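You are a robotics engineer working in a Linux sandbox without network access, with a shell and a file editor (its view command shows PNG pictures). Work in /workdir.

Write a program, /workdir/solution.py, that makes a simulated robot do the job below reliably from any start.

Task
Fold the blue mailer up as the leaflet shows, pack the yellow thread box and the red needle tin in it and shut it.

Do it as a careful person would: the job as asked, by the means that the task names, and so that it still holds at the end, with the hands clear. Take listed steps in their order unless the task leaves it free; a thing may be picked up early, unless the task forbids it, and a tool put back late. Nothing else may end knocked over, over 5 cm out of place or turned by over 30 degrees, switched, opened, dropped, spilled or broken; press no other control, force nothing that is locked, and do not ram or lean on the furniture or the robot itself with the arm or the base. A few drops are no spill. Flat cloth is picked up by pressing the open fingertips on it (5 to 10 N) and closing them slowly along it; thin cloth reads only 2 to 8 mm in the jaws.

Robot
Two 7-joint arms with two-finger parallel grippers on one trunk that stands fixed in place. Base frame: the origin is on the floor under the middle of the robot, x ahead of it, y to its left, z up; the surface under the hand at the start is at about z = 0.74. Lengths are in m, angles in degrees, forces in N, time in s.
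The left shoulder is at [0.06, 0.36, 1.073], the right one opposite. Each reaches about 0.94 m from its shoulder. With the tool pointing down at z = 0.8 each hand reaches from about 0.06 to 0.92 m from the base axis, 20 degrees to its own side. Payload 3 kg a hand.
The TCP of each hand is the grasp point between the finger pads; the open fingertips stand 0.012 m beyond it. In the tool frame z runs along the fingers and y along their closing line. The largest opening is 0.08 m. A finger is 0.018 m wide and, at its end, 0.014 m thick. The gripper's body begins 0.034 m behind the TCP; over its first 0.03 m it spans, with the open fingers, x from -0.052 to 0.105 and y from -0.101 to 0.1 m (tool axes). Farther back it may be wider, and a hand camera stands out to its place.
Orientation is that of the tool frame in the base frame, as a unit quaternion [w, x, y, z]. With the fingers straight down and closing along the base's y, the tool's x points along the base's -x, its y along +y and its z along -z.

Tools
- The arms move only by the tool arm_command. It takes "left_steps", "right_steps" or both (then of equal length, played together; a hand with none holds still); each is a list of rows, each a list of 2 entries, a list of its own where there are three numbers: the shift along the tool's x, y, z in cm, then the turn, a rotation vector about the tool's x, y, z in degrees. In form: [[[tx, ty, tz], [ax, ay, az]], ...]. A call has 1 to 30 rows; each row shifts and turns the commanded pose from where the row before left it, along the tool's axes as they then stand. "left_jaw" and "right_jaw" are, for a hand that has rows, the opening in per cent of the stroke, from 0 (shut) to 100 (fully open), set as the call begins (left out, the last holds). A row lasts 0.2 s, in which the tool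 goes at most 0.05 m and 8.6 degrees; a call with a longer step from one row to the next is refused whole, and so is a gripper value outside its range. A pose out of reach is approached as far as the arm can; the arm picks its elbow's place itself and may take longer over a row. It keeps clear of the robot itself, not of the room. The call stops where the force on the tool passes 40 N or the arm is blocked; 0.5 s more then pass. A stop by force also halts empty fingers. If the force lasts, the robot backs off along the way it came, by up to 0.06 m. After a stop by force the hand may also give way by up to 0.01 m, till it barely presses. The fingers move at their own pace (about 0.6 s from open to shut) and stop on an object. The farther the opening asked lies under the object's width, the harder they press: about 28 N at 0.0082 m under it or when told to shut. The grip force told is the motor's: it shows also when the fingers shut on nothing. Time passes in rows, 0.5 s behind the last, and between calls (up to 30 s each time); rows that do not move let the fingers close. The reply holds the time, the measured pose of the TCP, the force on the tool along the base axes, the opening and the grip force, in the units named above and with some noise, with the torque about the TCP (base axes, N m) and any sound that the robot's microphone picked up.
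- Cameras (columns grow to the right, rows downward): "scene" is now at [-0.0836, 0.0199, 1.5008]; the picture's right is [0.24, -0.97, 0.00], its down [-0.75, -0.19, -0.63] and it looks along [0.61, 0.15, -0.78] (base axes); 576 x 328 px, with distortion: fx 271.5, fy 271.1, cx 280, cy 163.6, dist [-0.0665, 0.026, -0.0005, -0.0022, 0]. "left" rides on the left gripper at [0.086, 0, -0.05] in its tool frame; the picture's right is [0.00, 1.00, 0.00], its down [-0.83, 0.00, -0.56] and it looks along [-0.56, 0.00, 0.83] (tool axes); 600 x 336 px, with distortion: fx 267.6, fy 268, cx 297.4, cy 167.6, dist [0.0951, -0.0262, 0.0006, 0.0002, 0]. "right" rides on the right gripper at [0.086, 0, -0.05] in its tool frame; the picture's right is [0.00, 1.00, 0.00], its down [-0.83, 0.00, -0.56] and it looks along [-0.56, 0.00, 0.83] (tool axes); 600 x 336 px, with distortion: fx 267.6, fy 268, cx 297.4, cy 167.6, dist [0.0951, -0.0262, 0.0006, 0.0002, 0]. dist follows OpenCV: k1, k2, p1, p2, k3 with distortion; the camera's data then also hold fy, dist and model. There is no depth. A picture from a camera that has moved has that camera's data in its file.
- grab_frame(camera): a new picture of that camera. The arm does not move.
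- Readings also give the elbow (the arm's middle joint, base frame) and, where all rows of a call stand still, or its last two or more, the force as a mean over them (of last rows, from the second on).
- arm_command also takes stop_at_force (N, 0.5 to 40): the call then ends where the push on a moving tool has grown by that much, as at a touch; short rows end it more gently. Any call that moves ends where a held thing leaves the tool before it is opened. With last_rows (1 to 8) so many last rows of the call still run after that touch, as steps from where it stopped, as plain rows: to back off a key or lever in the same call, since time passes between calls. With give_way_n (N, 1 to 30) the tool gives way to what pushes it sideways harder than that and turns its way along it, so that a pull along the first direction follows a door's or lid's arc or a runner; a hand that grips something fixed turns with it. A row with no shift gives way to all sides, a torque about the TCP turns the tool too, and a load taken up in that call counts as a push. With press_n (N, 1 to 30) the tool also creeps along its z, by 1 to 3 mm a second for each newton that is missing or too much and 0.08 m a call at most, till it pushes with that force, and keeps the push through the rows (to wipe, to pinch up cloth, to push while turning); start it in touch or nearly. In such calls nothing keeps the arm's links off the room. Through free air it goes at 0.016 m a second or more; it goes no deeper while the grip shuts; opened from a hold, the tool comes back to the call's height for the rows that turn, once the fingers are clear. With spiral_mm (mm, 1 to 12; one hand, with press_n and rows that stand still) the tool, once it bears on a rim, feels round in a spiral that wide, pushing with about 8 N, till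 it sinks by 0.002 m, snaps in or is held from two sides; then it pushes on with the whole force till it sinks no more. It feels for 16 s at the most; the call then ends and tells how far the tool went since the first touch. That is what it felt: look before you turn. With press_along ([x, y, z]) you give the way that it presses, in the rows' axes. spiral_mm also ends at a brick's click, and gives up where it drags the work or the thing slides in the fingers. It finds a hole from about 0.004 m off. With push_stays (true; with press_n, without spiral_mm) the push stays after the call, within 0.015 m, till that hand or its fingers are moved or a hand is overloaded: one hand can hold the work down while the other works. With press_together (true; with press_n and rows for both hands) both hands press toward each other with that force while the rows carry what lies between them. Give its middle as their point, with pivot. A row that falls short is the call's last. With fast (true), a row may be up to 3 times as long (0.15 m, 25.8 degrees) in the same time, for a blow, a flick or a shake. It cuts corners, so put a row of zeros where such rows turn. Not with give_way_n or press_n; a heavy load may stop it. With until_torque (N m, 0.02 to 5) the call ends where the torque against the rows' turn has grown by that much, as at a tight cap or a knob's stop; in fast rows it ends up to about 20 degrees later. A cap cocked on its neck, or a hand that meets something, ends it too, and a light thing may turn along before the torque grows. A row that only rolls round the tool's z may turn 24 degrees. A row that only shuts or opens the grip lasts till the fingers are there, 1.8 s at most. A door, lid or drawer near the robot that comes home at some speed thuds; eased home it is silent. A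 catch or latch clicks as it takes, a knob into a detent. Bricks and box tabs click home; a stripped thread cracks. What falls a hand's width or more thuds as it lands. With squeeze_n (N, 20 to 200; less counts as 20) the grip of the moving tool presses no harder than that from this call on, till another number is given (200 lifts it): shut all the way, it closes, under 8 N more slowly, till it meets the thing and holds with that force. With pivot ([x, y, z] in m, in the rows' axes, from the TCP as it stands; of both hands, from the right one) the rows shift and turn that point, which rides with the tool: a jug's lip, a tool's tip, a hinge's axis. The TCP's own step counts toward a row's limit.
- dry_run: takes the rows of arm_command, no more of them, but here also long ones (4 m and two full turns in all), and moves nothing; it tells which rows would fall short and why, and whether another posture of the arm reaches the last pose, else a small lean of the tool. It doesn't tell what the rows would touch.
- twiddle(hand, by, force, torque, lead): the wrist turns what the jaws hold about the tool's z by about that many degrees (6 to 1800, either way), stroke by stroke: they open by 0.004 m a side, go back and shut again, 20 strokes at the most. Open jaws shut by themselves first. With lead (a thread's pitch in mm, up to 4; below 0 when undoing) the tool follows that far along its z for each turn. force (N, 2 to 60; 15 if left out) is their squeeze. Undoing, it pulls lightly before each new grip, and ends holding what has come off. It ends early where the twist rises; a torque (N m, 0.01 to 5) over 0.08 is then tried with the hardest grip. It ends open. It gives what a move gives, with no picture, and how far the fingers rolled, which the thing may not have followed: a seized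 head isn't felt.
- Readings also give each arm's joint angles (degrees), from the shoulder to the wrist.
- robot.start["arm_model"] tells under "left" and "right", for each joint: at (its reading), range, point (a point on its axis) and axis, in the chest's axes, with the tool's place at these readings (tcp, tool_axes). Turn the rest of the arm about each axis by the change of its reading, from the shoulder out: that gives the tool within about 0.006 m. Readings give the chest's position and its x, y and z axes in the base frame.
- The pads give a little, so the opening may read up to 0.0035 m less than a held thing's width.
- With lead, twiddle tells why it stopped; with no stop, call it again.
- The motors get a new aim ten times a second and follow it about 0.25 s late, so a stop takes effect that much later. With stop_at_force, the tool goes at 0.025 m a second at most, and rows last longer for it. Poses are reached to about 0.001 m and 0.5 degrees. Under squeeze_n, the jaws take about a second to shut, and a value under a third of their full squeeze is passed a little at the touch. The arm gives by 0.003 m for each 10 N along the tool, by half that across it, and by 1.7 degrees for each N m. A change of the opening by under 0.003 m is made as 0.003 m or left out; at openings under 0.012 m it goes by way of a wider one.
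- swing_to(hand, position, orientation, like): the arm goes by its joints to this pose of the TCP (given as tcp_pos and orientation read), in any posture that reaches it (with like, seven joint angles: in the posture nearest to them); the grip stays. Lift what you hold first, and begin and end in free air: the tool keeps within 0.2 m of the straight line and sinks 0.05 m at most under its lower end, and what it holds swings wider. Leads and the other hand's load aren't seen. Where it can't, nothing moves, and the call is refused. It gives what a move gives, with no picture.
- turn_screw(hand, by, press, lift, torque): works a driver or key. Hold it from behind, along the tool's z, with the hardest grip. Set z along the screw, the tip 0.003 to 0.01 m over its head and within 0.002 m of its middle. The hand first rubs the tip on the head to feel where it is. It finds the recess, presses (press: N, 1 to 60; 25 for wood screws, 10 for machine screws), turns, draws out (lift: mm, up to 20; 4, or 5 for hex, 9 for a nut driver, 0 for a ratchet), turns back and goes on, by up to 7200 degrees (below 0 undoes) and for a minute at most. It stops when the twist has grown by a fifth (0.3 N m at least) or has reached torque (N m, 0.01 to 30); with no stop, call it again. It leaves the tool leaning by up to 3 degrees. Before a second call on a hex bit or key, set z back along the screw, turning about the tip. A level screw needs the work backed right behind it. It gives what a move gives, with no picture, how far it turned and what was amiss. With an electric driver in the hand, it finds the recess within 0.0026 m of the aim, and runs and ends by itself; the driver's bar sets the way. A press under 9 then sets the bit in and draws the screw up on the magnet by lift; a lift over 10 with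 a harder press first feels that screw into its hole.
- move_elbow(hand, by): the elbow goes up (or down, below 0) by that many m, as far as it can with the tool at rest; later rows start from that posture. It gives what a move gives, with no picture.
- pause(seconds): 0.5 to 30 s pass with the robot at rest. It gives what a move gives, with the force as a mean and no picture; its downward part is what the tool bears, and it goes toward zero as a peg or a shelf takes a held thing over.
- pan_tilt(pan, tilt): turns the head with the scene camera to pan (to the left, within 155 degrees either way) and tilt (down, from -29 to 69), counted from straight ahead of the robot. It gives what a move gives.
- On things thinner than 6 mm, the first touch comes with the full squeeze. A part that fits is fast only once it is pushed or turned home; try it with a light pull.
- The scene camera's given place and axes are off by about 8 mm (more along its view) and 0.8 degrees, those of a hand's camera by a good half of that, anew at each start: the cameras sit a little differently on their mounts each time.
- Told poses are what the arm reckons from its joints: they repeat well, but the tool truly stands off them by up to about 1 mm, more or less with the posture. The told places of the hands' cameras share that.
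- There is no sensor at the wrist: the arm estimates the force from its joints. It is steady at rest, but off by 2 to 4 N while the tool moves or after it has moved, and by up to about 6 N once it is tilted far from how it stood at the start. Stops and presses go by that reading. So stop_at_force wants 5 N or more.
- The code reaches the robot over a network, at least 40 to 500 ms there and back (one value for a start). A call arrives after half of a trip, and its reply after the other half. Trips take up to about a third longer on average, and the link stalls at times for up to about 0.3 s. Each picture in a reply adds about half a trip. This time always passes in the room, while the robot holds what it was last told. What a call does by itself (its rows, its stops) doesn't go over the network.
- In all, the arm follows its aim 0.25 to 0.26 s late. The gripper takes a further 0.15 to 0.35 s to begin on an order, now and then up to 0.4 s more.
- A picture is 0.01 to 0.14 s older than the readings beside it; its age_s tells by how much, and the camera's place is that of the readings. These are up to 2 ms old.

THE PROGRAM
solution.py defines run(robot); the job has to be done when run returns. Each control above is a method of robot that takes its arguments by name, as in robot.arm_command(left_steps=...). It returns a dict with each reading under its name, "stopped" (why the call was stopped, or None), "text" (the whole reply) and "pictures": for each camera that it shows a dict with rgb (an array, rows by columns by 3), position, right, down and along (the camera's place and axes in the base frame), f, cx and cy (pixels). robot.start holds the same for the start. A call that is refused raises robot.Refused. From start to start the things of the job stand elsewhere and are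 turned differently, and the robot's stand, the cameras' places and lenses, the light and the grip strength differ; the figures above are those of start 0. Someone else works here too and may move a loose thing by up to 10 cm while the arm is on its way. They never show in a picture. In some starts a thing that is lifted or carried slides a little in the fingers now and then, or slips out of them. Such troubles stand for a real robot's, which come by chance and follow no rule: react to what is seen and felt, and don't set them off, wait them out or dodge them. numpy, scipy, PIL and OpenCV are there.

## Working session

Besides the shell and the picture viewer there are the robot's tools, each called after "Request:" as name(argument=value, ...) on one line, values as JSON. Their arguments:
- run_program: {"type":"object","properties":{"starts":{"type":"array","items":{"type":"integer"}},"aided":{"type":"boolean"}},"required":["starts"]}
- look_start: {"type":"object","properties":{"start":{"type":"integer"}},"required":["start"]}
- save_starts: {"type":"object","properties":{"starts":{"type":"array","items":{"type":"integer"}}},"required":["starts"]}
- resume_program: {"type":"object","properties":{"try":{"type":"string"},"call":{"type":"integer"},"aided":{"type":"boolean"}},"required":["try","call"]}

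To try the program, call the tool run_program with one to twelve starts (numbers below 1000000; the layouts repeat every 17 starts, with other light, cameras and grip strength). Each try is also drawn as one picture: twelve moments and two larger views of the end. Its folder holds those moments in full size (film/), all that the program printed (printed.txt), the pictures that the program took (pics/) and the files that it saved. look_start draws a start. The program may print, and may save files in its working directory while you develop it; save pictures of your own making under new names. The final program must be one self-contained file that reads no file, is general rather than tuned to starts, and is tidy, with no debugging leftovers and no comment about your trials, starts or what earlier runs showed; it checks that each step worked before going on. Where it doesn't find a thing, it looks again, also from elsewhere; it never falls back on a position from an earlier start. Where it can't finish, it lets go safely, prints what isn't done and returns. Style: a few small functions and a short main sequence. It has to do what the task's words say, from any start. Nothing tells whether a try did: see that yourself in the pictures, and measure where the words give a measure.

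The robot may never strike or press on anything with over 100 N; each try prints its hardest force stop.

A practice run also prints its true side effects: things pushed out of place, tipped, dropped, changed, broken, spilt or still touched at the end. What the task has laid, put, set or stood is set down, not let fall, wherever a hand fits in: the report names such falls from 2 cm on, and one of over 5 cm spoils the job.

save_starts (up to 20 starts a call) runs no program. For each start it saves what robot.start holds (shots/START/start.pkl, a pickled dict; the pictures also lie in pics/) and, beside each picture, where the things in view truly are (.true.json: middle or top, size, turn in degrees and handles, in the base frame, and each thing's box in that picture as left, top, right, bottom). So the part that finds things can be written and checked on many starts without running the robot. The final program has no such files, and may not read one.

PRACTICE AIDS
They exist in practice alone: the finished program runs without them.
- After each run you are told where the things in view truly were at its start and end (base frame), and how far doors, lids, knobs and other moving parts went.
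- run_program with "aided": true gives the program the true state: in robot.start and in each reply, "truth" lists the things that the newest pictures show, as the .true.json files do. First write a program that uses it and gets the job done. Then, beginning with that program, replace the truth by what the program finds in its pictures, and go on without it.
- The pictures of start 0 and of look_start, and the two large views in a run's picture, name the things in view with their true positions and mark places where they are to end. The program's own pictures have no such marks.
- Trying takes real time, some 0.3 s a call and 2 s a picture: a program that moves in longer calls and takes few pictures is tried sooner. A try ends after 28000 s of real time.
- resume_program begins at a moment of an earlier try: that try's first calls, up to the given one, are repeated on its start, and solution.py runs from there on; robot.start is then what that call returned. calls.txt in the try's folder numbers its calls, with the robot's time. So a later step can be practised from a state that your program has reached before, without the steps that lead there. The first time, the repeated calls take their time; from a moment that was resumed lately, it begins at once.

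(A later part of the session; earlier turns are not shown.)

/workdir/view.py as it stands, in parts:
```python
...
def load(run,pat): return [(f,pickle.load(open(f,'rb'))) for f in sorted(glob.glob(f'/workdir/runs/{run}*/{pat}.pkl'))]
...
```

```bash
cd /workdir; cat whole.py devlog.py
```

```text
def places(L, tray):
    x, y = L[:2]
    return dict(raw=Frame(min(678, x + 280), y - 380, 0), flip=Frame(max(745, x + 350), y - 390, 0), D=Frame(min(x + 215, 628), y - 375, 0), turn=Frame(x + 240, y - 400, 0),
                C=Frame(x + 255, min(-60, tray - 250), 180), Q=Frame(min(x + 280, 635), min(-110, y - 250), 270))


def experiment(robot):
    robot, arms, look, box, L = begin(robot)
    fake = type(robot.r).__name__ == 'Fake'
    things = robot.r.T if fake else robot.things
    tray = [1000 * things[k]['centre'][1] for k in ('yellow thread box', 'red needle tin') if k in things]
    log('L', L, tray)
    place = places(L, np.mean(tray) if len(tray) == 2 else L[1] + 30)
    away = ((L[0] + 270, L[1] + 40, 1040), tool(120))
    stage(arms, 'front', box)
    mid = Frame(*box.world((-60, 0, 0))[:2])
    arms.move(left=[watch(mid, 'left', 90, 230, 300)], right=[watch(mid, 'right', 190, 110, 270)])
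    look(box, 'cal1')
    arms.move(left=[watch(mid, 'left', 70, 170, 270)], right=[watch(mid, 'right', 280, 170, 270)])
    box = look(box, 'cal2')
    for _ in range(3):
        if L[0] + 215 < box.x < 692 and abs(box.y - place['raw'].y) < 38: break
        stage(arms, 'near', box)
        drag_near(arms, box, place['raw'])
        box = look(Frame(place['raw'].x, place['raw'].y, box.yaw))
    stage(arms, 'front', box)
    if not raise_front(arms, box, np.interp(box.x - L[0], (225, 260), (18, 24))) and not fake: return
    robot.true()
    stage(arms, 'slide', box)
    arms.go('left', [arms.shifted('left', box.axes @ (20, 60, 65)), away])
    slide(arms, box, place['flip'])
    box = place['flip']
    stage(arms, 'back', box)
    robot.true()
    raise_back(arms, box, away)
    A = dict(front=90, back=68)
    stage(arms, 'drag', box)
    slide(arms, box, place['D'])
    robot.frame = place['D']
    arms.grip('right', 70)
    arms.go('right', [arms.at_height('right', 100), watch(place['D'], 'right')])
    box = look(place['D'], 'atD')
    stage(arms, 'overfold', box, A, ['front', ('front ear', 1), ('front ear', -1)])
    overfold_front(arms, box)
    for side in (-1, 1):
        box = look(box)
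        stage(arms, 'handover%d' % side, box, A)
        log('gap', hold_front(arms, box, side))
        box = look(box)
        fold_ears(arms, box, side, A)
        raise_side(arms, box, side, A)
        curl_side(arms, box, side, A)
        roll_side(arms, box, side, A, away)
        if side < 0:
            stage(arms, 'turn', box)
            grasp = lambda b: on_side(b, -1, 0, 30)
            T = place['turn']
            carry(arms, 'right', grasp, box, T, Frame(T.x + 40, T.y, -180))
            box = Frame(T.x + 40, T.y, 180)
            robot.frame = box
            box = look(box)
        stage(arms, 'click%d' % side, box, A)
        try:
            click_home(arms, box, side)
        except Trouble:
            if not fake: raise
        if side < 0:
            stage(arms, 'toC', box)
            arms.go('left', [((L[0] + 270, L[1] + 140, 1000), tool(120))])
            arms.grip('right', 0)
            carry(arms, 'right', lambda b: over_rim(b, -1), box, place['C'])
            box = robot.frame = place['C']
        arms.grip('right', 50)
        arms.go('right', [arms.at_height('right', 110), watch(box, 'right', 260, 220)])
    A = dict(FOLDED)
    box = look(box)
    for name, side in (('yellow thread box', 1), ('red needle tin', -1)):
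        arms.go('left', [((L[0] + 240, np.mean(tray or [L[1] + 50]) + 30, 940), tool(90))])
        def find():
            if not fake: robot.true('left', tag='item')
            t = (robot.r.T if fake else robot.things)[name]
            yaw = t['yaw'] + (0 if t['size'][0] > t['size'][1] else 90)
            return Frame(1000 * t['centre'][0], 1000 * t['centre'][1], (yaw + 30) % 180 - 30)
        put_in(arms, find, *((24, 46) if side > 0 else (22, 52)), box, side)
    box = look(box)
    stage(arms, 'holdL', box, A)
    log('gap', hold_side(arms, 'left', box, -1))
    fold_wing(arms, 'right', box, 1, A)
    stage(arms, 'swap', box, A)
    leave_side(arms, 'left', box, -1)
    log('gap', hold_side(arms, 'right', box, 1))
    fold_wing(arms, 'left', box, -1, A)
    stage(arms, 'toQ', box)
    arms.go('left', [((L[0] + 300, L[1] + 60, 1000), tool(180))])
    Q = place['Q']
    carry(arms, 'right', lambda b: on_rim(b, 1), box, Q)
    stage(arms, 'leave', Q, A)
    leave_side(arms, 'right', Q, 1, 30)
    box = look(Q)
    crease_tuck(arms, box, A)
    arms.go('right', [watch(box, 'right', 270, 150, 260)])
    box = look(box)
    box = back_up(arms, box, A)
    tuck_in(arms, box, A)

# ---- dev logging
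np.set_printoptions(precision=1,suppress=True,linewidth=220)
LOG=open('log.txt','w'); JLOG=open('joints.txt','w')
def log(*a): print(*a,file=LOG,flush=True)
SHORT={'front wall':'F','back wall':'B','lid':'Lid','tuck flap':'Tuck','left front ear':'fe-','right front ear':'fe+','left back ear':'be-','right back ear':'be+','left outer wall':'O-','left wall top':'T-','left inner wall':'I-','right outer wall':'O+','right wall top':'T+','right inner wall':'I+','left lid wing':'W-','right lid wing':'W+'}
class Spy:
    def __init__(s,robot):
        s.r=robot; s.start=robot.start; s.Refused=robot.Refused; s.n=0; s.frame=Frame(); s.verbose=True; s.digits=0; s.angles={}
        if 'left_tcp_pos' not in s.start: s.start=robot.pause(seconds=0.5); s.n+=1
    def __getattr__(s,name):
        def call(**k):
            r=getattr(s.r,name)(**k); s.n+=1
            if name=='arm_command' and s.verbose:
                o=f'{s.n:3d} {r["time_s"]:4.0f}s'
                for h in HANDS:
                    if h+'_steps' in k or np.linalg.norm(r[h+'_wrist_force'])>6:
                        w,x,y,z=r[h+'_orientation']; A=Rotation.from_quat([x,y,z,w]).as_matrix()
                        tip=s.frame.local(1000*np.array(r[h+'_tcp_pos'])+12*A[:,2])
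                        f=np.array(r[h+'_wrist_force'])@s.frame.axes
                        o+=f" {h[0].upper()} {tip[0]:.1f},{tip[1]:.1f},{tip[2]:.1f} f{f[0]:.0f},{f[1]:.0f},{f[2]:.0f} g{r[h+'_finger_gap']*1000:.1f}"
                        JLOG.write(f"{s.n} {h} "+' '.join(map(str,r[h+'_joint angles']))+'\n'); JLOG.flush()
                ex=[l for l in r['text'].split('\n') if l.split(':')[0] not in r and 'joints allow' not in l and l.strip()]
                ex+=[f'{a}={b}' for a,b in r.items() if 'sound' in a or 'hear' in a or 'micro' in a]
                log(o,*ex,('STOP '+r['stopped'].replace('the force on the tool ','').replace('(the readings are from after the stop)','').split('; the commanded')[0][11:]) if r['stopped'] else '')
            return r
        return call
    def true(s,*cams,tag=''):
        T={}; pics={}
        for c in cams or ('scene',):
            r=s.grab_frame(camera=c); T.update({t['name']:t for t in r.get('truth',[])})
            if 'pictures' in r: pics[c]=r['pictures'][c]
        s.things=T
        ang={SHORT[k[12:]]:t['now'] for k,t in T.items() if 'now' in t and k[12:] in SHORT}
        s.angles.update(ang); m=T.get('blue mailer'); f=None; pose=''
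        if m:
            f=Frame(m["centre"][0]*1000,m["centre"][1]*1000,(m["yaw"]-90+70)%360-70)
            pose=f"{s.frame.local(np.array(m['centre'])*1000)} dyaw {(f.yaw-s.frame.yaw+180)%360-180:.0f} tilt {m['tilt']}"
        log(f'{s.n:3d} TRUE {tag}',pose,' '.join(f'{k}={ang[k]:.{s.digits}f}' for k in SHORT.values() if k in ang and abs(ang[k])>1.5))
        if tag and pics:
            import pickle; pickle.dump(dict(pics=pics,things=T,angles=dict(s.angles)),open(f'v{s.n:03d}_{tag}.pkl','wb'))
        return f
```

```bash
cd /workdir; cat dev.py view.py fake.py model.py check.py clear.py; ls runs/066_start4 | head -80; ls shots/0 shots/0/pics
```

```text
import numpy as np, cv2, pickle, json
from scipy.spatial.transform import Rotation as Rot
def rot(ax,deg): return Rot.from_euler(ax,deg,degrees=True).as_matrix()
def project(pic,P):
    P=np.asarray(P,float)-pic['position']
    z=P@pic['along']; x=P@pic['right']/z; y=P@pic['down']/z
    k1,k2,p1,p2,k3=pic['dist']; r=x*x+y*y; g=1+k1*r+k2*r*r+k3*r**3
    return np.stack([pic['f']*(x*g+2*p1*x*y+p2*(r+2*x*x))+pic['cx'],pic['fy']*(y*g+p1*(r+2*y*y)+2*p2*x*y)+pic['cy']],-1)
def loadpic(base):
    p=json.load(open(base+'.json')); p={k:(np.array(v) if isinstance(v,list) else v) for k,v in p.items()}
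    p['rgb']=cv2.imread(base+'.png')[...,::-1].copy(); return p
def ortho(pic,O,U,V,ur,vr,res):
    u,v=np.meshgrid(np.arange(*ur,res),np.arange(*vr,res))
    P=O+u[...,None]*U+v[...,None]*V
    q=project(pic,P).astype(np.float32)
    return cv2.remap(pic['rgb'][...,::-1].copy(),q[...,0],q[...,1],cv2.INTER_CUBIC)
def grid(im,ur,vr,res,step=0.01):
    im=im.copy()
    for a in np.arange(np.ceil(ur[0]/step)*step,ur[1],step):
        for b in np.arange(np.ceil(vr[0]/step)*step,vr[1],step):
            x,y=int(round((a-ur[0])/res)),int(round((b-vr[0])/res))
            big=abs(round(a/step))%5==0 and abs(round(b/step))%5==0
            cv2.circle(im,(x,y),2 if big else 1,(0,0,255) if big else (0,255,255),-1)
            if big: cv2.putText(im,f'{a*1000:.0f},{b*1000:.0f}',(x+3,y-3),0,0.4,(255,255,255))
    return im
import glob
def truth(s):
    seen={}
    for f in sorted(glob.glob(f'shots/{s}/pics/*.true.json')):
        for t in json.load(open(f))['things']: seen[t['name']]=t
    return seen
def start(s): return pickle.load(open(f'shots/{s}/start.pkl','rb'))
def ray(pic,px):
    K=np.array([[pic['f'],0,pic['cx']],[0,pic['fy'],pic['cy']],[0,0,1]])
    n=cv2.undistortPoints(np.array(px,float).reshape(-1,1,2),K,np.array(pic['dist'],float)).reshape(-1,2)
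    return n[:,:1]*pic['right']+n[:,1:]*pic['down']+pic['along']
def onz(pic,px,z):
    d=ray(pic,px); return pic['position']+d*((z-pic['position'][2])/d[:,2:])
import sys,glob,pickle,cv2,numpy as np
def load(run,pat): return [(f,pickle.load(open(f,'rb'))) for f in sorted(glob.glob(f'/workdir/runs/{run}*/{pat}.pkl'))]
def sheet(ims,cols,sc=1,names=None):
    o=[]
    for i,im in enumerate(ims):
        im=cv2.resize(im,(int(600*sc),int(336*sc)),interpolation=cv2.INTER_AREA if sc<1 else cv2.INTER_CUBIC)
        if names: cv2.putText(im,names[i],(4,14),0,0.45,(0,0,255),1)
        o.append(im)
    while len(o)%cols: o.append(np.zeros_like(o[0]))
    cv2.imwrite('/workdir/pics/a.png',np.vstack([np.hstack(o[i:i+cols]) for i in range(0,len(o),cols)]))
if __name__=='__main__':
    ims=[];names=[]
    for a in sys.argv[3:]:
        run,pat,cams=a.split(':')
        for f,d in load(run,pat):
            for c in d['pics']:
                if c[0] in cams: ims.append(d['pics'][c]['rgb'][...,::-1].copy()); names.append(f.split('start')[1][:-4]+' '+c)
    sheet(ims,int(sys.argv[1]),float(sys.argv[2]),names)
"""Runs a program on the kinematic stand-in and reports clearances per stage."""
import numpy as np, sys, cv2
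from scipy.spatial.transform import Rotation as Rot
from scipy.spatial import cKDTree
import model as M, dev, core
_pts={}
def panel_pts(name):
    if name not in _pts:
        poly=np.array(core.PANELS[name][3],np.float32); lo,hi=poly.min(0),poly.max(0)
        G=[(u,v) for u in np.linspace(lo[0],hi[0],int((hi[0]-lo[0])/5)+2) for v in np.linspace(lo[1],hi[1],int((hi[1]-lo[1])/5)+2) if cv2.pointPolygonTest(poly,(float(u),float(v)),True)>-.5]
        _pts[name]=np.c_[G,np.full(len(G),1.5)]
    return _pts[name]
def box_cloud(frame,angles,skip=()):
    pl=core.placed_panels(angles)
    return np.vstack([frame.world(panel_pts(n)@pl[n][0].T+pl[n][1]) for n in core.PANELS if n not in skip])/1000
LEAF={1:([.37,.18],90),9:([.34,.18],90)}
class Fake:
    class Refused(Exception): pass
    def __init__(s,n):
        s.start=dev.start(n); s.T=dev.truth(n); s.j={h:np.array(s.start[h+'_joint angles']) for h in core.HANDS}
        s.cmd={h:(M.frames(h,s.j[h])[-1][:3,3],M.frames(h,s.j[h])[-1][:3,:3]) for h in core.HANDS}
        s.g={h:.08 for h in core.HANDS}; L=s.T.get('mailer leaflet'); s.L=(L['centre'],L['yaw']) if L else LEAF[n]
        s.leaf=cKDTree(M.leaflet_pts(*s.L)); s.res={}; s.where={}; s.stage='start'; s.t=0; s.box=None; s.sph={h:M.spheres(h,s.j[h],.08) for h in core.HANDS}
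    def note(s,k,v):
        d=s.res.setdefault(s.stage,{})
        if v<d.get(k,1e9):
            d[k]=v; hs=[h for h in core.HANDS if k=='hands' or h[0].upper()==k[0]]
            d['@'+k]=' '.join('[%d,%d,%d]'%tuple(1000*(s.cmd[h][0]-[s.L[0][0],s.L[0][1],.74])) for h in hs)
    def set_box(s,frame,angles,skip=()): s.frame=frame; s.box=cKDTree(box_cloud(frame,angles,skip))
    def arm_command(s,**k):
        hs=[h for h in core.HANDS if h+'_steps' in k]; N=len(k[hs[0]+'_steps']); assert N<=30
        for h in hs:
            if h+'_jaw' in k: s.g[h]=k[h+'_jaw']*.0008; assert 0<=k[h+'_jaw']<=100
        acc=0
        for i in range(N):
            for h in hs:
                t,a=k[h+'_steps'][i]; assert np.linalg.norm(t)<=5 and np.linalg.norm(a)<=8.6,(t,a)
                p,R=s.cmd[h]; s.cmd[h]=(p+R@np.array(t)/100,R@cv2.Rodrigues(np.radians(a))[0]); acc+=np.linalg.norm(t)*10+np.linalg.norm(a)*2
            if acc<20 and i<N-1: continue
            acc=0
            for h in hs:
                s.j[h],e=M.ik(h,s.j[h],*s.cmd[h]); S=s.sph[h]=M.spheres(h,s.j[h],s.g[h]); H=h[0].upper()
                s.note(H+'err',-e*1000); s.note(H+'lim',np.minimum(s.j[h]-M.LO,M.HI-s.j[h]).min()); s.note(H+'j4',s.j[h][3])
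                big=np.vstack([S['arm'],S['body']])
                s.note(H+'leaf',1000*M.cloud_gap(s.leaf,np.vstack([big,S['fing']]))); s.note(H+'tab',1000*((big[:,2]-big[:,3]).min()-.74))
                if s.box:
                    d,i=s.box.query(big[:,:3],distance_upper_bound=.1); d=np.minimum(d-big[:,3],.2); m=d.argmin()
                    if d[m]<.1 and d[m]*1000<s.res[s.stage].get(H+'box',1e9): s.where[s.stage,H]=(s.frame.local(1000*s.box.data[i[m]]).round(),((big[m,:3]-s.cmd[h][0])@s.cmd[h][1]*1000).round(),s.frame.local(1000*(s.cmd[h][0]+.012*s.cmd[h][1][:,2])).round())
                    s.note(H+'box',1000*d[m])
            s.note('hands',1000*M.gap(*[np.vstack([s.sph[h]['arm'],s.sph[h]['body'],s.sph[h]['fing'][::6]]) for h in core.HANDS]))
        s.t+=N*.2+.8; return s.reply()
    def reply(s):
        r={'stopped':None,'text':'','time_s':s.t}
        for h in core.HANDS:
            p,R=s.cmd[h]; q=Rot.from_matrix(R).as_quat()
            r.update({h+'_tcp_pos':list(p),h+'_orientation':[q[3],*q[:3]],h+'_wrist_force':[0,0,20],h+'_finger_gap':s.g[h],h+'_joint angles':list(s.j[h])})
        return r
    def pause(s,**k): return s.reply()
    def pan_tilt(s,**k): return s.reply()
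    def grab_frame(s,**k): return {}
LIMS={'err':-1,'lim':10,'j4':36,'leaf':30,'tab':7,'box':3,'hands':25}
def summary(results,all=False):
    stages=list(dict.fromkeys(st for r in results.values() for st in r))
    for st in stages:
        o=[]
        for k in dict.fromkeys(k for r in results.values() for k in r.get(st,{}) if k[0]!='@'):
            V=sorted((r[st][k],n) for n,r in results.items() if k in r.get(st,{})); v,n=V[0]; lim=LIMS[k if k=='hands' else k[1:]]
            if all or v<lim: o.append(f'{k}={v:.0f}(s{n},n{sum(a<lim for a,_ in V)}){results[n][st]["@"+k]}')
        if o: print(f'{st:12s}',*o)
"""Offline kinematic stand-in for the robot: IK, joint limits, clearances (dev only)."""
import numpy as np, pickle, cv2, functools
from scipy.spatial.transform import Rotation as Rot
from scipy.spatial import cKDTree
def dh(a,d,al,th):
    ca,sa,ct,st=np.cos(al),np.sin(al),np.cos(th),np.sin(th)
    return np.array([[ct,-st,0,a],[st*ca,ct*ca,-sa,-d*sa],[st*sa,ct*sa,ca,d*ca],[0,0,0,1]])
P=np.pi/2
DH=[(0,.333,0),(0,0,-P),(0,.316,P),(.0825,0,P),(-.0825,.384,-P),(0,0,P),(.088,0,P)]
LO=np.array([-164,-99,-164,6,-164,-33,-209.]);HI=np.array([164,99,164,174,164,179,119.])
def sgn(h): s=1 if h=='right' else -1; return np.array([s,1,s,-1,s,-1,s])
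def frames(h,j):
    q=np.radians(np.array(j)*sgn(h)+[0,0,0,0,0,180,0])
    T=np.eye(4);T[:3,3]=[.06,.36 if h=='left' else -.36,.74];out=[]
    for (a,d,al),t in zip(DH,q): T=T@dh(a,d,al,t); out.append(T)
    out.append(T@dh(0,.207,0,np.pi)); return out
def ik(h,j,p,R,it=12):
    j=np.array(j,float)
    j[2]*=.96
    for _ in range(it):
        F=frames(h,j);T=F[-1]
        e=np.r_[p-T[:3,3],0.3*cv2.Rodrigues(R@T[:3,:3].T)[0][:,0]]
        if np.linalg.norm(e)<2e-4: break
        G=np.array(F[:7]); J=(np.c_[np.cross(G[:,:3,2],T[:3,3]-G[:,:3,3]),0.3*G[:,:3,2]]*sgn(h)[:,None]).T
        for k in range(2):
            dq=np.degrees(J.T@np.linalg.solve(J@J.T+1e-4*np.eye(6),e))
            bad=((j+dq>HI)|(j+dq<[-164,-99,-164,27,-164,-33,-209]))
            if not bad.any(): break
            J[:,bad]=0
        dq*=min(1,10/max(1e-9,abs(dq).max()))
        j=np.clip(j+dq,LO,HI)
    return j,np.linalg.norm(e)
def line(a,b,r,n): return [(*(np.array(a)+(np.array(b)-a)*t),r) for t in np.linspace(0,1,n)]
LINKS={1:line([0,0,-.06],[0,0,.06],.065,3)+line([0,0,0],[0,-.2,0],.06,5),
 2:line([0,0,-.2],[0,0,-.06],.06,4)+line([.0825,0,0],[.0825,.06,0],.055,2),
 3:line([0,0,0],[0,0,.06],.055,2)+line([-.0825,.06,0],[-.0825,.12,0],.06,2),
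 4:line([0,0,-.26],[0,0.02,-.2],.057,3)+line([0,.06,-.19],[0,.09,-.06],.035,6)+line([0,.05,0],[0,.08,0],.05,2),
 5:line([0,0,0],[0,0,.01],.05,1)+line([.088,-.01,0],[.088,.04,0],.047,3)+[(.044,0,0,.045)],
 6:line([0,0,.045],[0,0,.07],.044,2)}
def box(lo,hi,r):
    ax=[np.linspace(a+r,b-r,max(1,int(np.ceil((b-a-2*r)/(1.2*r)))+1)) for a,b in zip(lo,hi)]
    G=np.stack(np.meshgrid(*ax),-1).reshape(-1,3); return np.c_[G,np.full(len(G),r)]
BODY=np.vstack([box([-21,-101,-60],[21,101,-34],8),box([-21,-101,-112],[21,101,-50],18),box([-52,-17,-83],[-20,17,-48],5),box([-20,-90,-150],[20,90,-110],15),
   [(93,0,-66,20)],line([25,0,-92],[80,0,-70],8,6)])/1000
@functools.lru_cache(None)
def fingers(g):
    o=[]
    for s in (1,-1):
        for lo,hi in (([-9,0,-6],[9,14,12]),([-9,6,-16],[9,20,-6]),([-10,12,-34],[10,26,-16])):
            b=box(lo,hi,3); b[:,1]=s*(b[:,1]+g*500); o.append(b)
    return np.vstack(o)/1000
def spheres(h,j,g):
    F=frames(h,j);parts={}
    tf=lambda T,S:np.c_[np.array(S)[:,:3]@T[:3,:3].T+T[:3,3],np.array(S)[:,3]]
    parts['arm']=np.vstack([tf(F[k],S) for k,S in LINKS.items()]);parts['body']=tf(F[7],BODY);parts['fing']=tf(F[7],fingers(g))
    return parts
from scipy.spatial.distance import cdist
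def gap(A,B):
    ca,cb=A[-1,:3],B[-1,:3]
    if np.linalg.norm(ca-cb)>.6: A,B=A[:45],B[:45]
    return (cdist(A[:,:3],B[:,:3])-A[:,3:]-B[:,3]).min()
def leaflet_pts(c,yaw):
    t,y=np.meshgrid(np.linspace(0,1,30),np.linspace(-.21,.21,43))
    Q=np.stack([.096-.129*t,y,.265*t],-1).reshape(-1,3)
    return Q@Rot.from_euler('z',yaw-90,degrees=True).as_matrix().T+[c[0],c[1],.74]
def cloud_gap(tree,S): return min(.1,(tree.query(S[:,:3],distance_upper_bound=.13)[0]-S[:,3]).min())
if __name__=='__main__':
    d=pickle.load(open('shots/0/start.pkl','rb'))
    for h in ('left','right'):
        T=frames(h,d[h+'_joint angles'])[-1]; print(T.round(3),d[h+'_tcp_pos'])
    print(frames('left',[10.9, 16.6, 13.0, 112.2, 69.3, 50.5, -114.1])[-1].round(3))
import sys,runpy,os,fake
from multiprocessing import Pool
def one(n):
    f=fake.Fake(n); runpy.run_path('solution.py')['run'](f)
    if 'where' in sys.argv:
        for k,w in f.where.items():
            if f.res[k[0]][k[1]+'box']<5: print(k,round(f.res[k[0]][k[1]+'box']),'box',w[0],'tool',w[1],'tip',w[2])
    return n,f.res,f.t
if __name__=='__main__':
    S=[int(a) for a in sys.argv[1:] if a.isdigit()] or [0,4,5,7,10,12,13]
    with Pool(2) as p: R=p.map(one,S)
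    fake.summary({n:r for n,r,t in R},'all' in sys.argv); print('time',R[0][2])
"""Leaflet clearance from the real joint readings of a run."""
import sys,glob,numpy as np,model as M,dev,fake
from scipy.spatial import cKDTree
for a in sys.argv[1:]:
    d=glob.glob(f'runs/{a}*')[0]; n=int(d.split('start')[1])%17; L=dev.truth(n).get('mailer leaflet'); L=(L['centre'],L['yaw']) if L else fake.LEAF[n]
    tree=cKDTree(M.leaflet_pts(*L)); out=[]
    for l in open(d+'/joints.txt'):
        k,h,*j=l.split(); j=list(map(float,j)); S=M.spheres(h,j,.08); F=M.frames(h,j)
        g=[1000*M.cloud_gap(tree,S[p]) for p in ('arm','body')]
        if min(g)<25: out.append(f'{k}{h[0]}:{g[0]:.0f}/{g[1]:.0f} elbow z{1000*F[3][2,3]:.0f}')
    print(a,*out,sep='; ')
calls.txt
film
film.png
joints.txt
log.txt
pics
printed.txt
solution.py
v003_look.pkl
v007_cal1.pkl
v011_cal2.pkl
v015_overhold.pkl
v040_overhold.pkl
v057_atD.pkl
v061_overhold.pkl
v075_look.pkl
v079_overfront.pkl
v084_look.pkl
v091_ear.pkl
v097_ear.pkl
v109_raised.pkl
v134_look.pkl
v152_look.pkl
v156_overfront.pkl
v161_look.pkl
v168_ear.pkl
v174_ear.pkl
v186_raised.pkl
v215_look.pkl
v217_item.pkl
v219_item.pkl
v221_item.pkl
v227_carried.pkl
v232_placed.pkl
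v235_item.pkl
v237_item.pkl
v239_item.pkl
v245_carried.pkl
v250_placed.pkl
v254_look.pkl
v258_overrim.pkl
v272_wing.pkl
v278_overrim.pkl
v293_wing.pkl
v300_look.pkl
v304_overtuck.pkl
v325_look.pkl
v359_shut.pkl
shots/0:
pics
start.pkl

shots/0/pics:
000_left.json
000_left.png
000_left.true.json
000_right.json
000_right.png
000_right.true.json
000_scene.json
000_scene.png
000_scene.true.json
```

```bash
cd /workdir; python3 -c "
import pickle
d=pickle.load(open('runs/066_start4/'+sorted([f for f in __import__('os').listdir('runs/066_start4') if 'cal2' in f])[0],'rb'))
for c,p in d['pics'].items(): print(c,{k:(v if k!='rgb' else v.shape) for k,v in p.items()})
for k,t in d['things'].items(): print(k,t)
"; cat runs/066_start4/log.txt | grep -E "TRUE [a-z]|==" | cut -c1-200
```

```text
scene {'position': array([-0.0802, -0.0173,  1.5044]), 'right': array([-2.013e-01, -9.795e-01, -1.000e-04]), 'down': array([-0.7336,  0.1509, -0.6626]), 'along': array([ 0.649 , -0.1334, -0.749 ]), 'f': 280.5, 'cx': 280.0, 'cy': 163.6, 'fy': 280.1, 'dist': array([-0.0665,  0.026 , -0.0005, -0.0022,  0.    ]), 'model': 'radial', 'age_s': 0.03, 'rgb': (328, 576, 3)}
left {'position': array([ 0.6675, -0.0523,  1.0706]), 'right': array([ 9.411e-01, -3.380e-01,  6.000e-04]), 'down': array([-0.2792, -0.7765,  0.5647]), 'along': array([-0.1904, -0.5317, -0.8252]), 'f': 267.6, 'cx': 297.4, 'cy': 167.6, 'fy': 268.0, 'dist': array([ 0.0951, -0.0262,  0.0006,  0.0002,  0.    ]), 'model': 'radial', 'age_s': 0.025, 'rgb': (336, 600, 3)}
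right {'position': array([ 0.6265, -0.5455,  1.0728]), 'right': array([-0.9852, -0.1716,  0.0033]), 'down': array([-0.1398,  0.8136,  0.5644]), 'along': array([-0.0994,  0.5555, -0.8255]), 'f': 267.6, 'cx': 297.4, 'cy': 167.6, 'fy': 268.0, 'dist': array([ 0.0951, -0.0262,  0.0006,  0.0002,  0.    ]), 'model': 'radial', 'age_s': 0.023, 'rgb': (336, 600, 3)}
blue mailer {'name': 'blue mailer', 'centre': [0.637, -0.314, 0.741], 'size': [0.196, 0.123, 0.003], 'yaw': 69.0, 'tilt': 0, 'foot_top_z': [0.74, 0.743]}
yellow thread box {'name': 'yellow thread box', 'centre': [0.665, 0.167, 0.754], 'size': [0.1, 0.046, 0.02], 'yaw': -112.0, 'tilt': 0, 'foot_top_z': [0.744, 0.764]}
blue mailer inside {'name': 'blue mailer inside', 'top': [0.633, -0.313, 0.743], 'size': [0.152, 0.096], 'yaw': 69.0}
red needle tin {'name': 'red needle tin', 'centre': [0.579, 0.197, 0.753], 'size': [0.09, 0.052, 0.018], 'yaw': -105.0, 'tilt': 0, 'foot_top_z': [0.744, 0.762]}
blue mailer left outer wall {'name': 'blue mailer left outer wall', 'centre': [0.589, -0.435, 0.741], 'moves': 'turns', 'axis': [-0.93, 0.37, 0.0], 'pivot': [0.601, -0.406, 0.741], 'now': 0.0, 'shut_open': [90.0, 0.0]}
blue mailer left wall top {'name': 'blue mailer left wall top', 'centre': [0.577, -0.468, 0.741], 'moves': 'turns', 'axis': [-0.93, 0.37, 0.0], 'pivot': [0.578, -0.464, 0.741], 'now': 0.0, 'shut_open': [90.0, 0.0]}
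blue mailer right back ear {'name': 'blue mailer right back ear', 'centre': [0.597, -0.167, 0.741], 'handles': [[0.608, -0.148, 0.741]], 'moves': 'turns', 'axis': [0.93, -0.37, 0.0], 'pivot': [0.585, -0.191, 0.741], 'now': 0.0, 'shut_open': [90.0, 0.0]}
blue mailer left inner wall {'name': 'blue mailer left inner wall', 'centre': [0.564, -0.499, 0.741], 'handles': [[0.556, -0.521, 0.741]], 'moves': 'turns', 'axis': [-0.93, 0.37, 0.0], 'pivot': [0.576, -0.471, 0.741], 'now': 0.0, 'shut_open': [90.0, 0.0]}
blue mailer left front ear {'name': 'blue mailer left front ear', 'centre': [0.678, -0.462, 0.741], 'handles': [[0.666, -0.481, 0.741]], 'moves': 'turns', 'axis': [-0.93, 0.37, 0.0], 'pivot': [0.69, -0.437, 0.741], 'now': -0.0, 'shut_open': [90.0, 0.0]}
blue mailer right wall top {'name': 'blue mailer right wall top', 'centre': [0.697, -0.161, 0.741], 'moves': 'turns', 'axis': [0.93, -0.37, 0.0], 'pivot': [0.696, -0.164, 0.741], 'now': 0.0, 'shut_open': [90.0, 0.0]}
blue mailer right inner wall {'name': 'blue mailer right inner wall', 'centre': [0.71, -0.129, 0.741], 'handles': [[0.719, -0.107, 0.741]], 'moves': 'turns', 'axis': [0.93, -0.37, 0.0], 'pivot': [0.699, -0.158, 0.741], 'now': 0.0, 'shut_open': [90.0, 0.0]}
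blue mailer right outer wall {'name': 'blue mailer right outer wall', 'centre': [0.685, -0.193, 0.741], 'moves': 'turns', 'axis': [0.93, -0.37, 0.0], 'pivot': [0.673, -0.223, 0.741], 'now': 0.0, 'shut_open': [90.0, 0.0]}
blue mailer left back ear {'name': 'blue mailer left back ear', 'centre': [0.507, -0.394, 0.741], 'handles': [[0.503, -0.416, 0.741]], 'moves': 'turns', 'axis': [-0.93, 0.37, 0.0], 'pivot': [0.515, -0.368, 0.741], 'now': 0.0, 'shut_open': [90.0, 0.0]}
blue mailer right lid wing {'name': 'blue mailer right lid wing', 'centre': [0.505, -0.143, 0.741], 'handles': [[0.501, -0.118, 0.741]], 'moves': 'turns', 'axis': [0.93, -0.37, 0.0], 'pivot': [0.499, -0.166, 0.741], 'now': 0.0, 'shut_open': [90.0, 0.0]}
blue mailer front wall {'name': 'blue mailer front wall', 'centre': [0.723, -0.348, 0.741], 'moves': 'turns', 'axis': [-0.37, -0.93, 0.0], 'pivot': [0.694, -0.337, 0.741], 'now': 0.0, 'shut_open': [90.0, 0.0]}
blue mailer right front ear {'name': 'blue mailer right front ear', 'centre': [0.767, -0.234, 0.741], 'handles': [[0.772, -0.212, 0.741]], 'moves': 'turns', 'axis': [0.93, -0.37, 0.0], 'pivot': [0.759, -0.26, 0.741], 'now': -0.0, 'shut_open': [90.0, 0.0]}
  3 TRUE look [ 637. -314.    1.] dyaw -21 tilt 0 
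== front
  7 TRUE cal1 [0. 0. 1.] dyaw 0 tilt 0 
 11 TRUE cal2 [0. 0. 1.] dyaw 0 tilt 0 
== front
 15 TRUE overhold [0. 0. 1.] dyaw 0 tilt 0 
== slide
== back
 40 TRUE overhold [ 0. -2.  2.] dyaw -1 tilt 0 F=90
== drag
 57 TRUE atD [-16.  -1.   1.] dyaw -2 tilt 0 F=37 B=69
== overfold
 61 TRUE overhold [0. 0. 1.] dyaw 0 tilt 0 F=37 B=69
 75 TRUE look [-2.  -0.1  2. ] dyaw -1 tilt 0 F=87 B=69 fe-=-8 fe+=-8
== handover-1
 79 TRUE overfront [0. 0. 2.] dyaw 0 tilt 0 F=87 B=69 fe-=-8 fe+=-8
 84 TRUE look [-1.1  0.9  2. ] dyaw 0 tilt 0 F=90 B=69 fe-=-8 fe+=-8
== to ears-1
== fe-1
 91 TRUE ear [ 0.1 -1.   2. ] dyaw 0 tilt 0 F=90 B=70 fe-=84 fe+=-8
== be-1
 97 TRUE ear [ 0.1 -1.   2. ] dyaw 0 tilt 0 F=90 fe-=85 fe+=-8 be-=86
== under-1
109 TRUE raised [-1.  -0.1  2. ] dyaw 0 tilt 0 F=90 B=71 fe-=86 fe+=-8 O-=45
== curl-1
== prop
== roll-1
== turn
134 TRUE look [-6.  1.  3.] dyaw 0 tilt 0 F=87 B=83 fe-=90 fe+=-8 be-=90 O-=90 T-=71 I-=110
== click-1
== toC
152 TRUE look [-2. -1.  1.] dyaw 0 tilt 0 F=88 fe+=-8 T-=85
== handover1
156 TRUE overfront [0. 0. 1.] dyaw 0 tilt 0 F=88 B=88 fe-=90 be-=90 O-=90 T-=85 I-=94
161 TRUE look [ 0. -1.  2.] dyaw 0 tilt 0 F=90 B=88 fe-=90 fe+=-8 be-=90 O-=90 T-=85 I-=94
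== to ears1
== fe1
168 TRUE ear [0. 0. 1.] dyaw 0 tilt 0 F=90 B=88 fe+=86 O-=90
== be1
174 TRUE ear [0. 0. 2.] dyaw 0 tilt 0 F=90 B=89 fe+=86 be+=83 O-=90
== under1
186 TRUE raised [1. 0. 2.] dyaw 0 tilt 0 F=90 B=89 fe+=87 be+=85 O-=90 O+=46
== curl1
== roll1
== click1
215 TRUE look [-27.  -0.   1.] dyaw 0 tilt 0 fe+=90 be+=90 O-=90 T-=85 I-=95 O+=90 T+=81 I+=98
== pick1
217 TRUE item [0. 0. 1.] dyaw 0 tilt 0 fe+=90 be+=90 O-=90 T-=85 I-=95 O+=90 T+=81 I+=98
219 TRUE item [0. 0. 1.] dyaw 0 tilt 0 fe+=90 be-=90 O-=90 T-=85 I-=95 O+=90 T+=81 I+=98
221 TRUE item [0. 0. 1.] dyaw 0 tilt 0 F=90 B=89 be-=90 O-=90 T-=85 I-=95 O+=90 T+=81
== place1
227 TRUE carried [0. 0. 1.] dyaw 0 tilt 0 F=90 B=89 fe+=90 be-=90 O-=90 T-=85 I-=95 O+=90 T+=81 I+=98
232 TRUE placed [-0.  1.  1.] dyaw 0 tilt 0 F=90 B=89 O-=90 T-=85 I-=95 O+=90 T+=81 I+=98
== pick-1
235 TRUE item [-0.  1.  1.] dyaw 0 tilt 0 fe+=90 be+=90 O-=90 T-=85 I-=95 O+=90 T+=81 I+=98
237 TRUE item [-0.  1.  1.] dyaw 0 tilt 0 fe+=90 O-=90 T-=85 I-=95 O+=90 T+=81 I+=98
239 TRUE item [-0.  1.  1.] dyaw 0 tilt 0 F=90 O-=90 T-=85 I-=95 O+=90 T+=81 I+=98
== place-1
245 TRUE carried [-0.  1.  1.] dyaw 0 tilt 0 F=90 B=89 fe-=90 O-=90 T-=85 I-=95 O+=90 T+=81 I+=98
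250 TRUE placed [ 0. -5.  1.] dyaw 0 tilt 0 F=90 B=89 be-=90 O-=90 T-=85 I-=95 O+=90 T+=81 I+=98
254 TRUE look [ 0. -5.  1.] dyaw 0 tilt 0 be-=90 O-=90 T-=85 I-=95 O+=90 T+=81 I+=98
== holdL
258 TRUE overrim [0. 0. 1.] dyaw 0 tilt 0 F=90 B=89 fe-=90 be-=90 O-=90 T-=85 I-=95 T+=81 I+=98
== wing1
272 TRUE wing [0. 0. 2.] dyaw 0 tilt 0 F=90 B=90 fe-=90 be-=90 O-=90 T-=85 I-=95 O+=90 T+=81 I+=98 W+=89
== swap
278 TRUE overrim [0. 0. 1.] dyaw 0 tilt 0 F=90 B=90 fe-=90 fe+=90 O-=90 T-=84 I-=95 O+=90 T+=81 I+=98 W+=89
== wing-1
293 TRUE wing [-1. -0.  2.] dyaw -1 tilt 0 F=90 B=90 fe+=90 O-=90 T-=84 I-=95 O+=90 T+=82 I+=99 W-=91 W+=89
== toQ
== leave
300 TRUE look [0. 0. 1.] dyaw 0 tilt 0 F=90 B=90 fe+=90 O-=90 T-=84 I-=95 O+=90 T+=81 I+=98 W-=90 W+=89
== crease
304 TRUE overtuck [0. 0. 1.] dyaw 0 tilt 0 F=90 B=90 O-=90 T-=84 I-=95 O+=90 T+=81 I+=98 W-=90 W+=89
325 TRUE look [ 1. -1.  1.] dyaw 0 tilt 0 F=90 B=91 Lid=4 Tuck=59 O-=90 T-=84 I-=95 O+=90 T+=81 I+=98 W-=90 W+=89
== backstop
== push
== bend
== shut
359 TRUE shut [-1.5  1.   1. ] dyaw 0 tilt 0 F=89 B=91 Lid=92 Tuck=88 O-=90 T-=84 I-=95 O+=90 T+=81 I+=98 W-=90 W+=89
```

```bash
cd /workdir; python3 view.py 3 1 "066_start4:v0[01]*:slr"
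```

```text
(no output)
```

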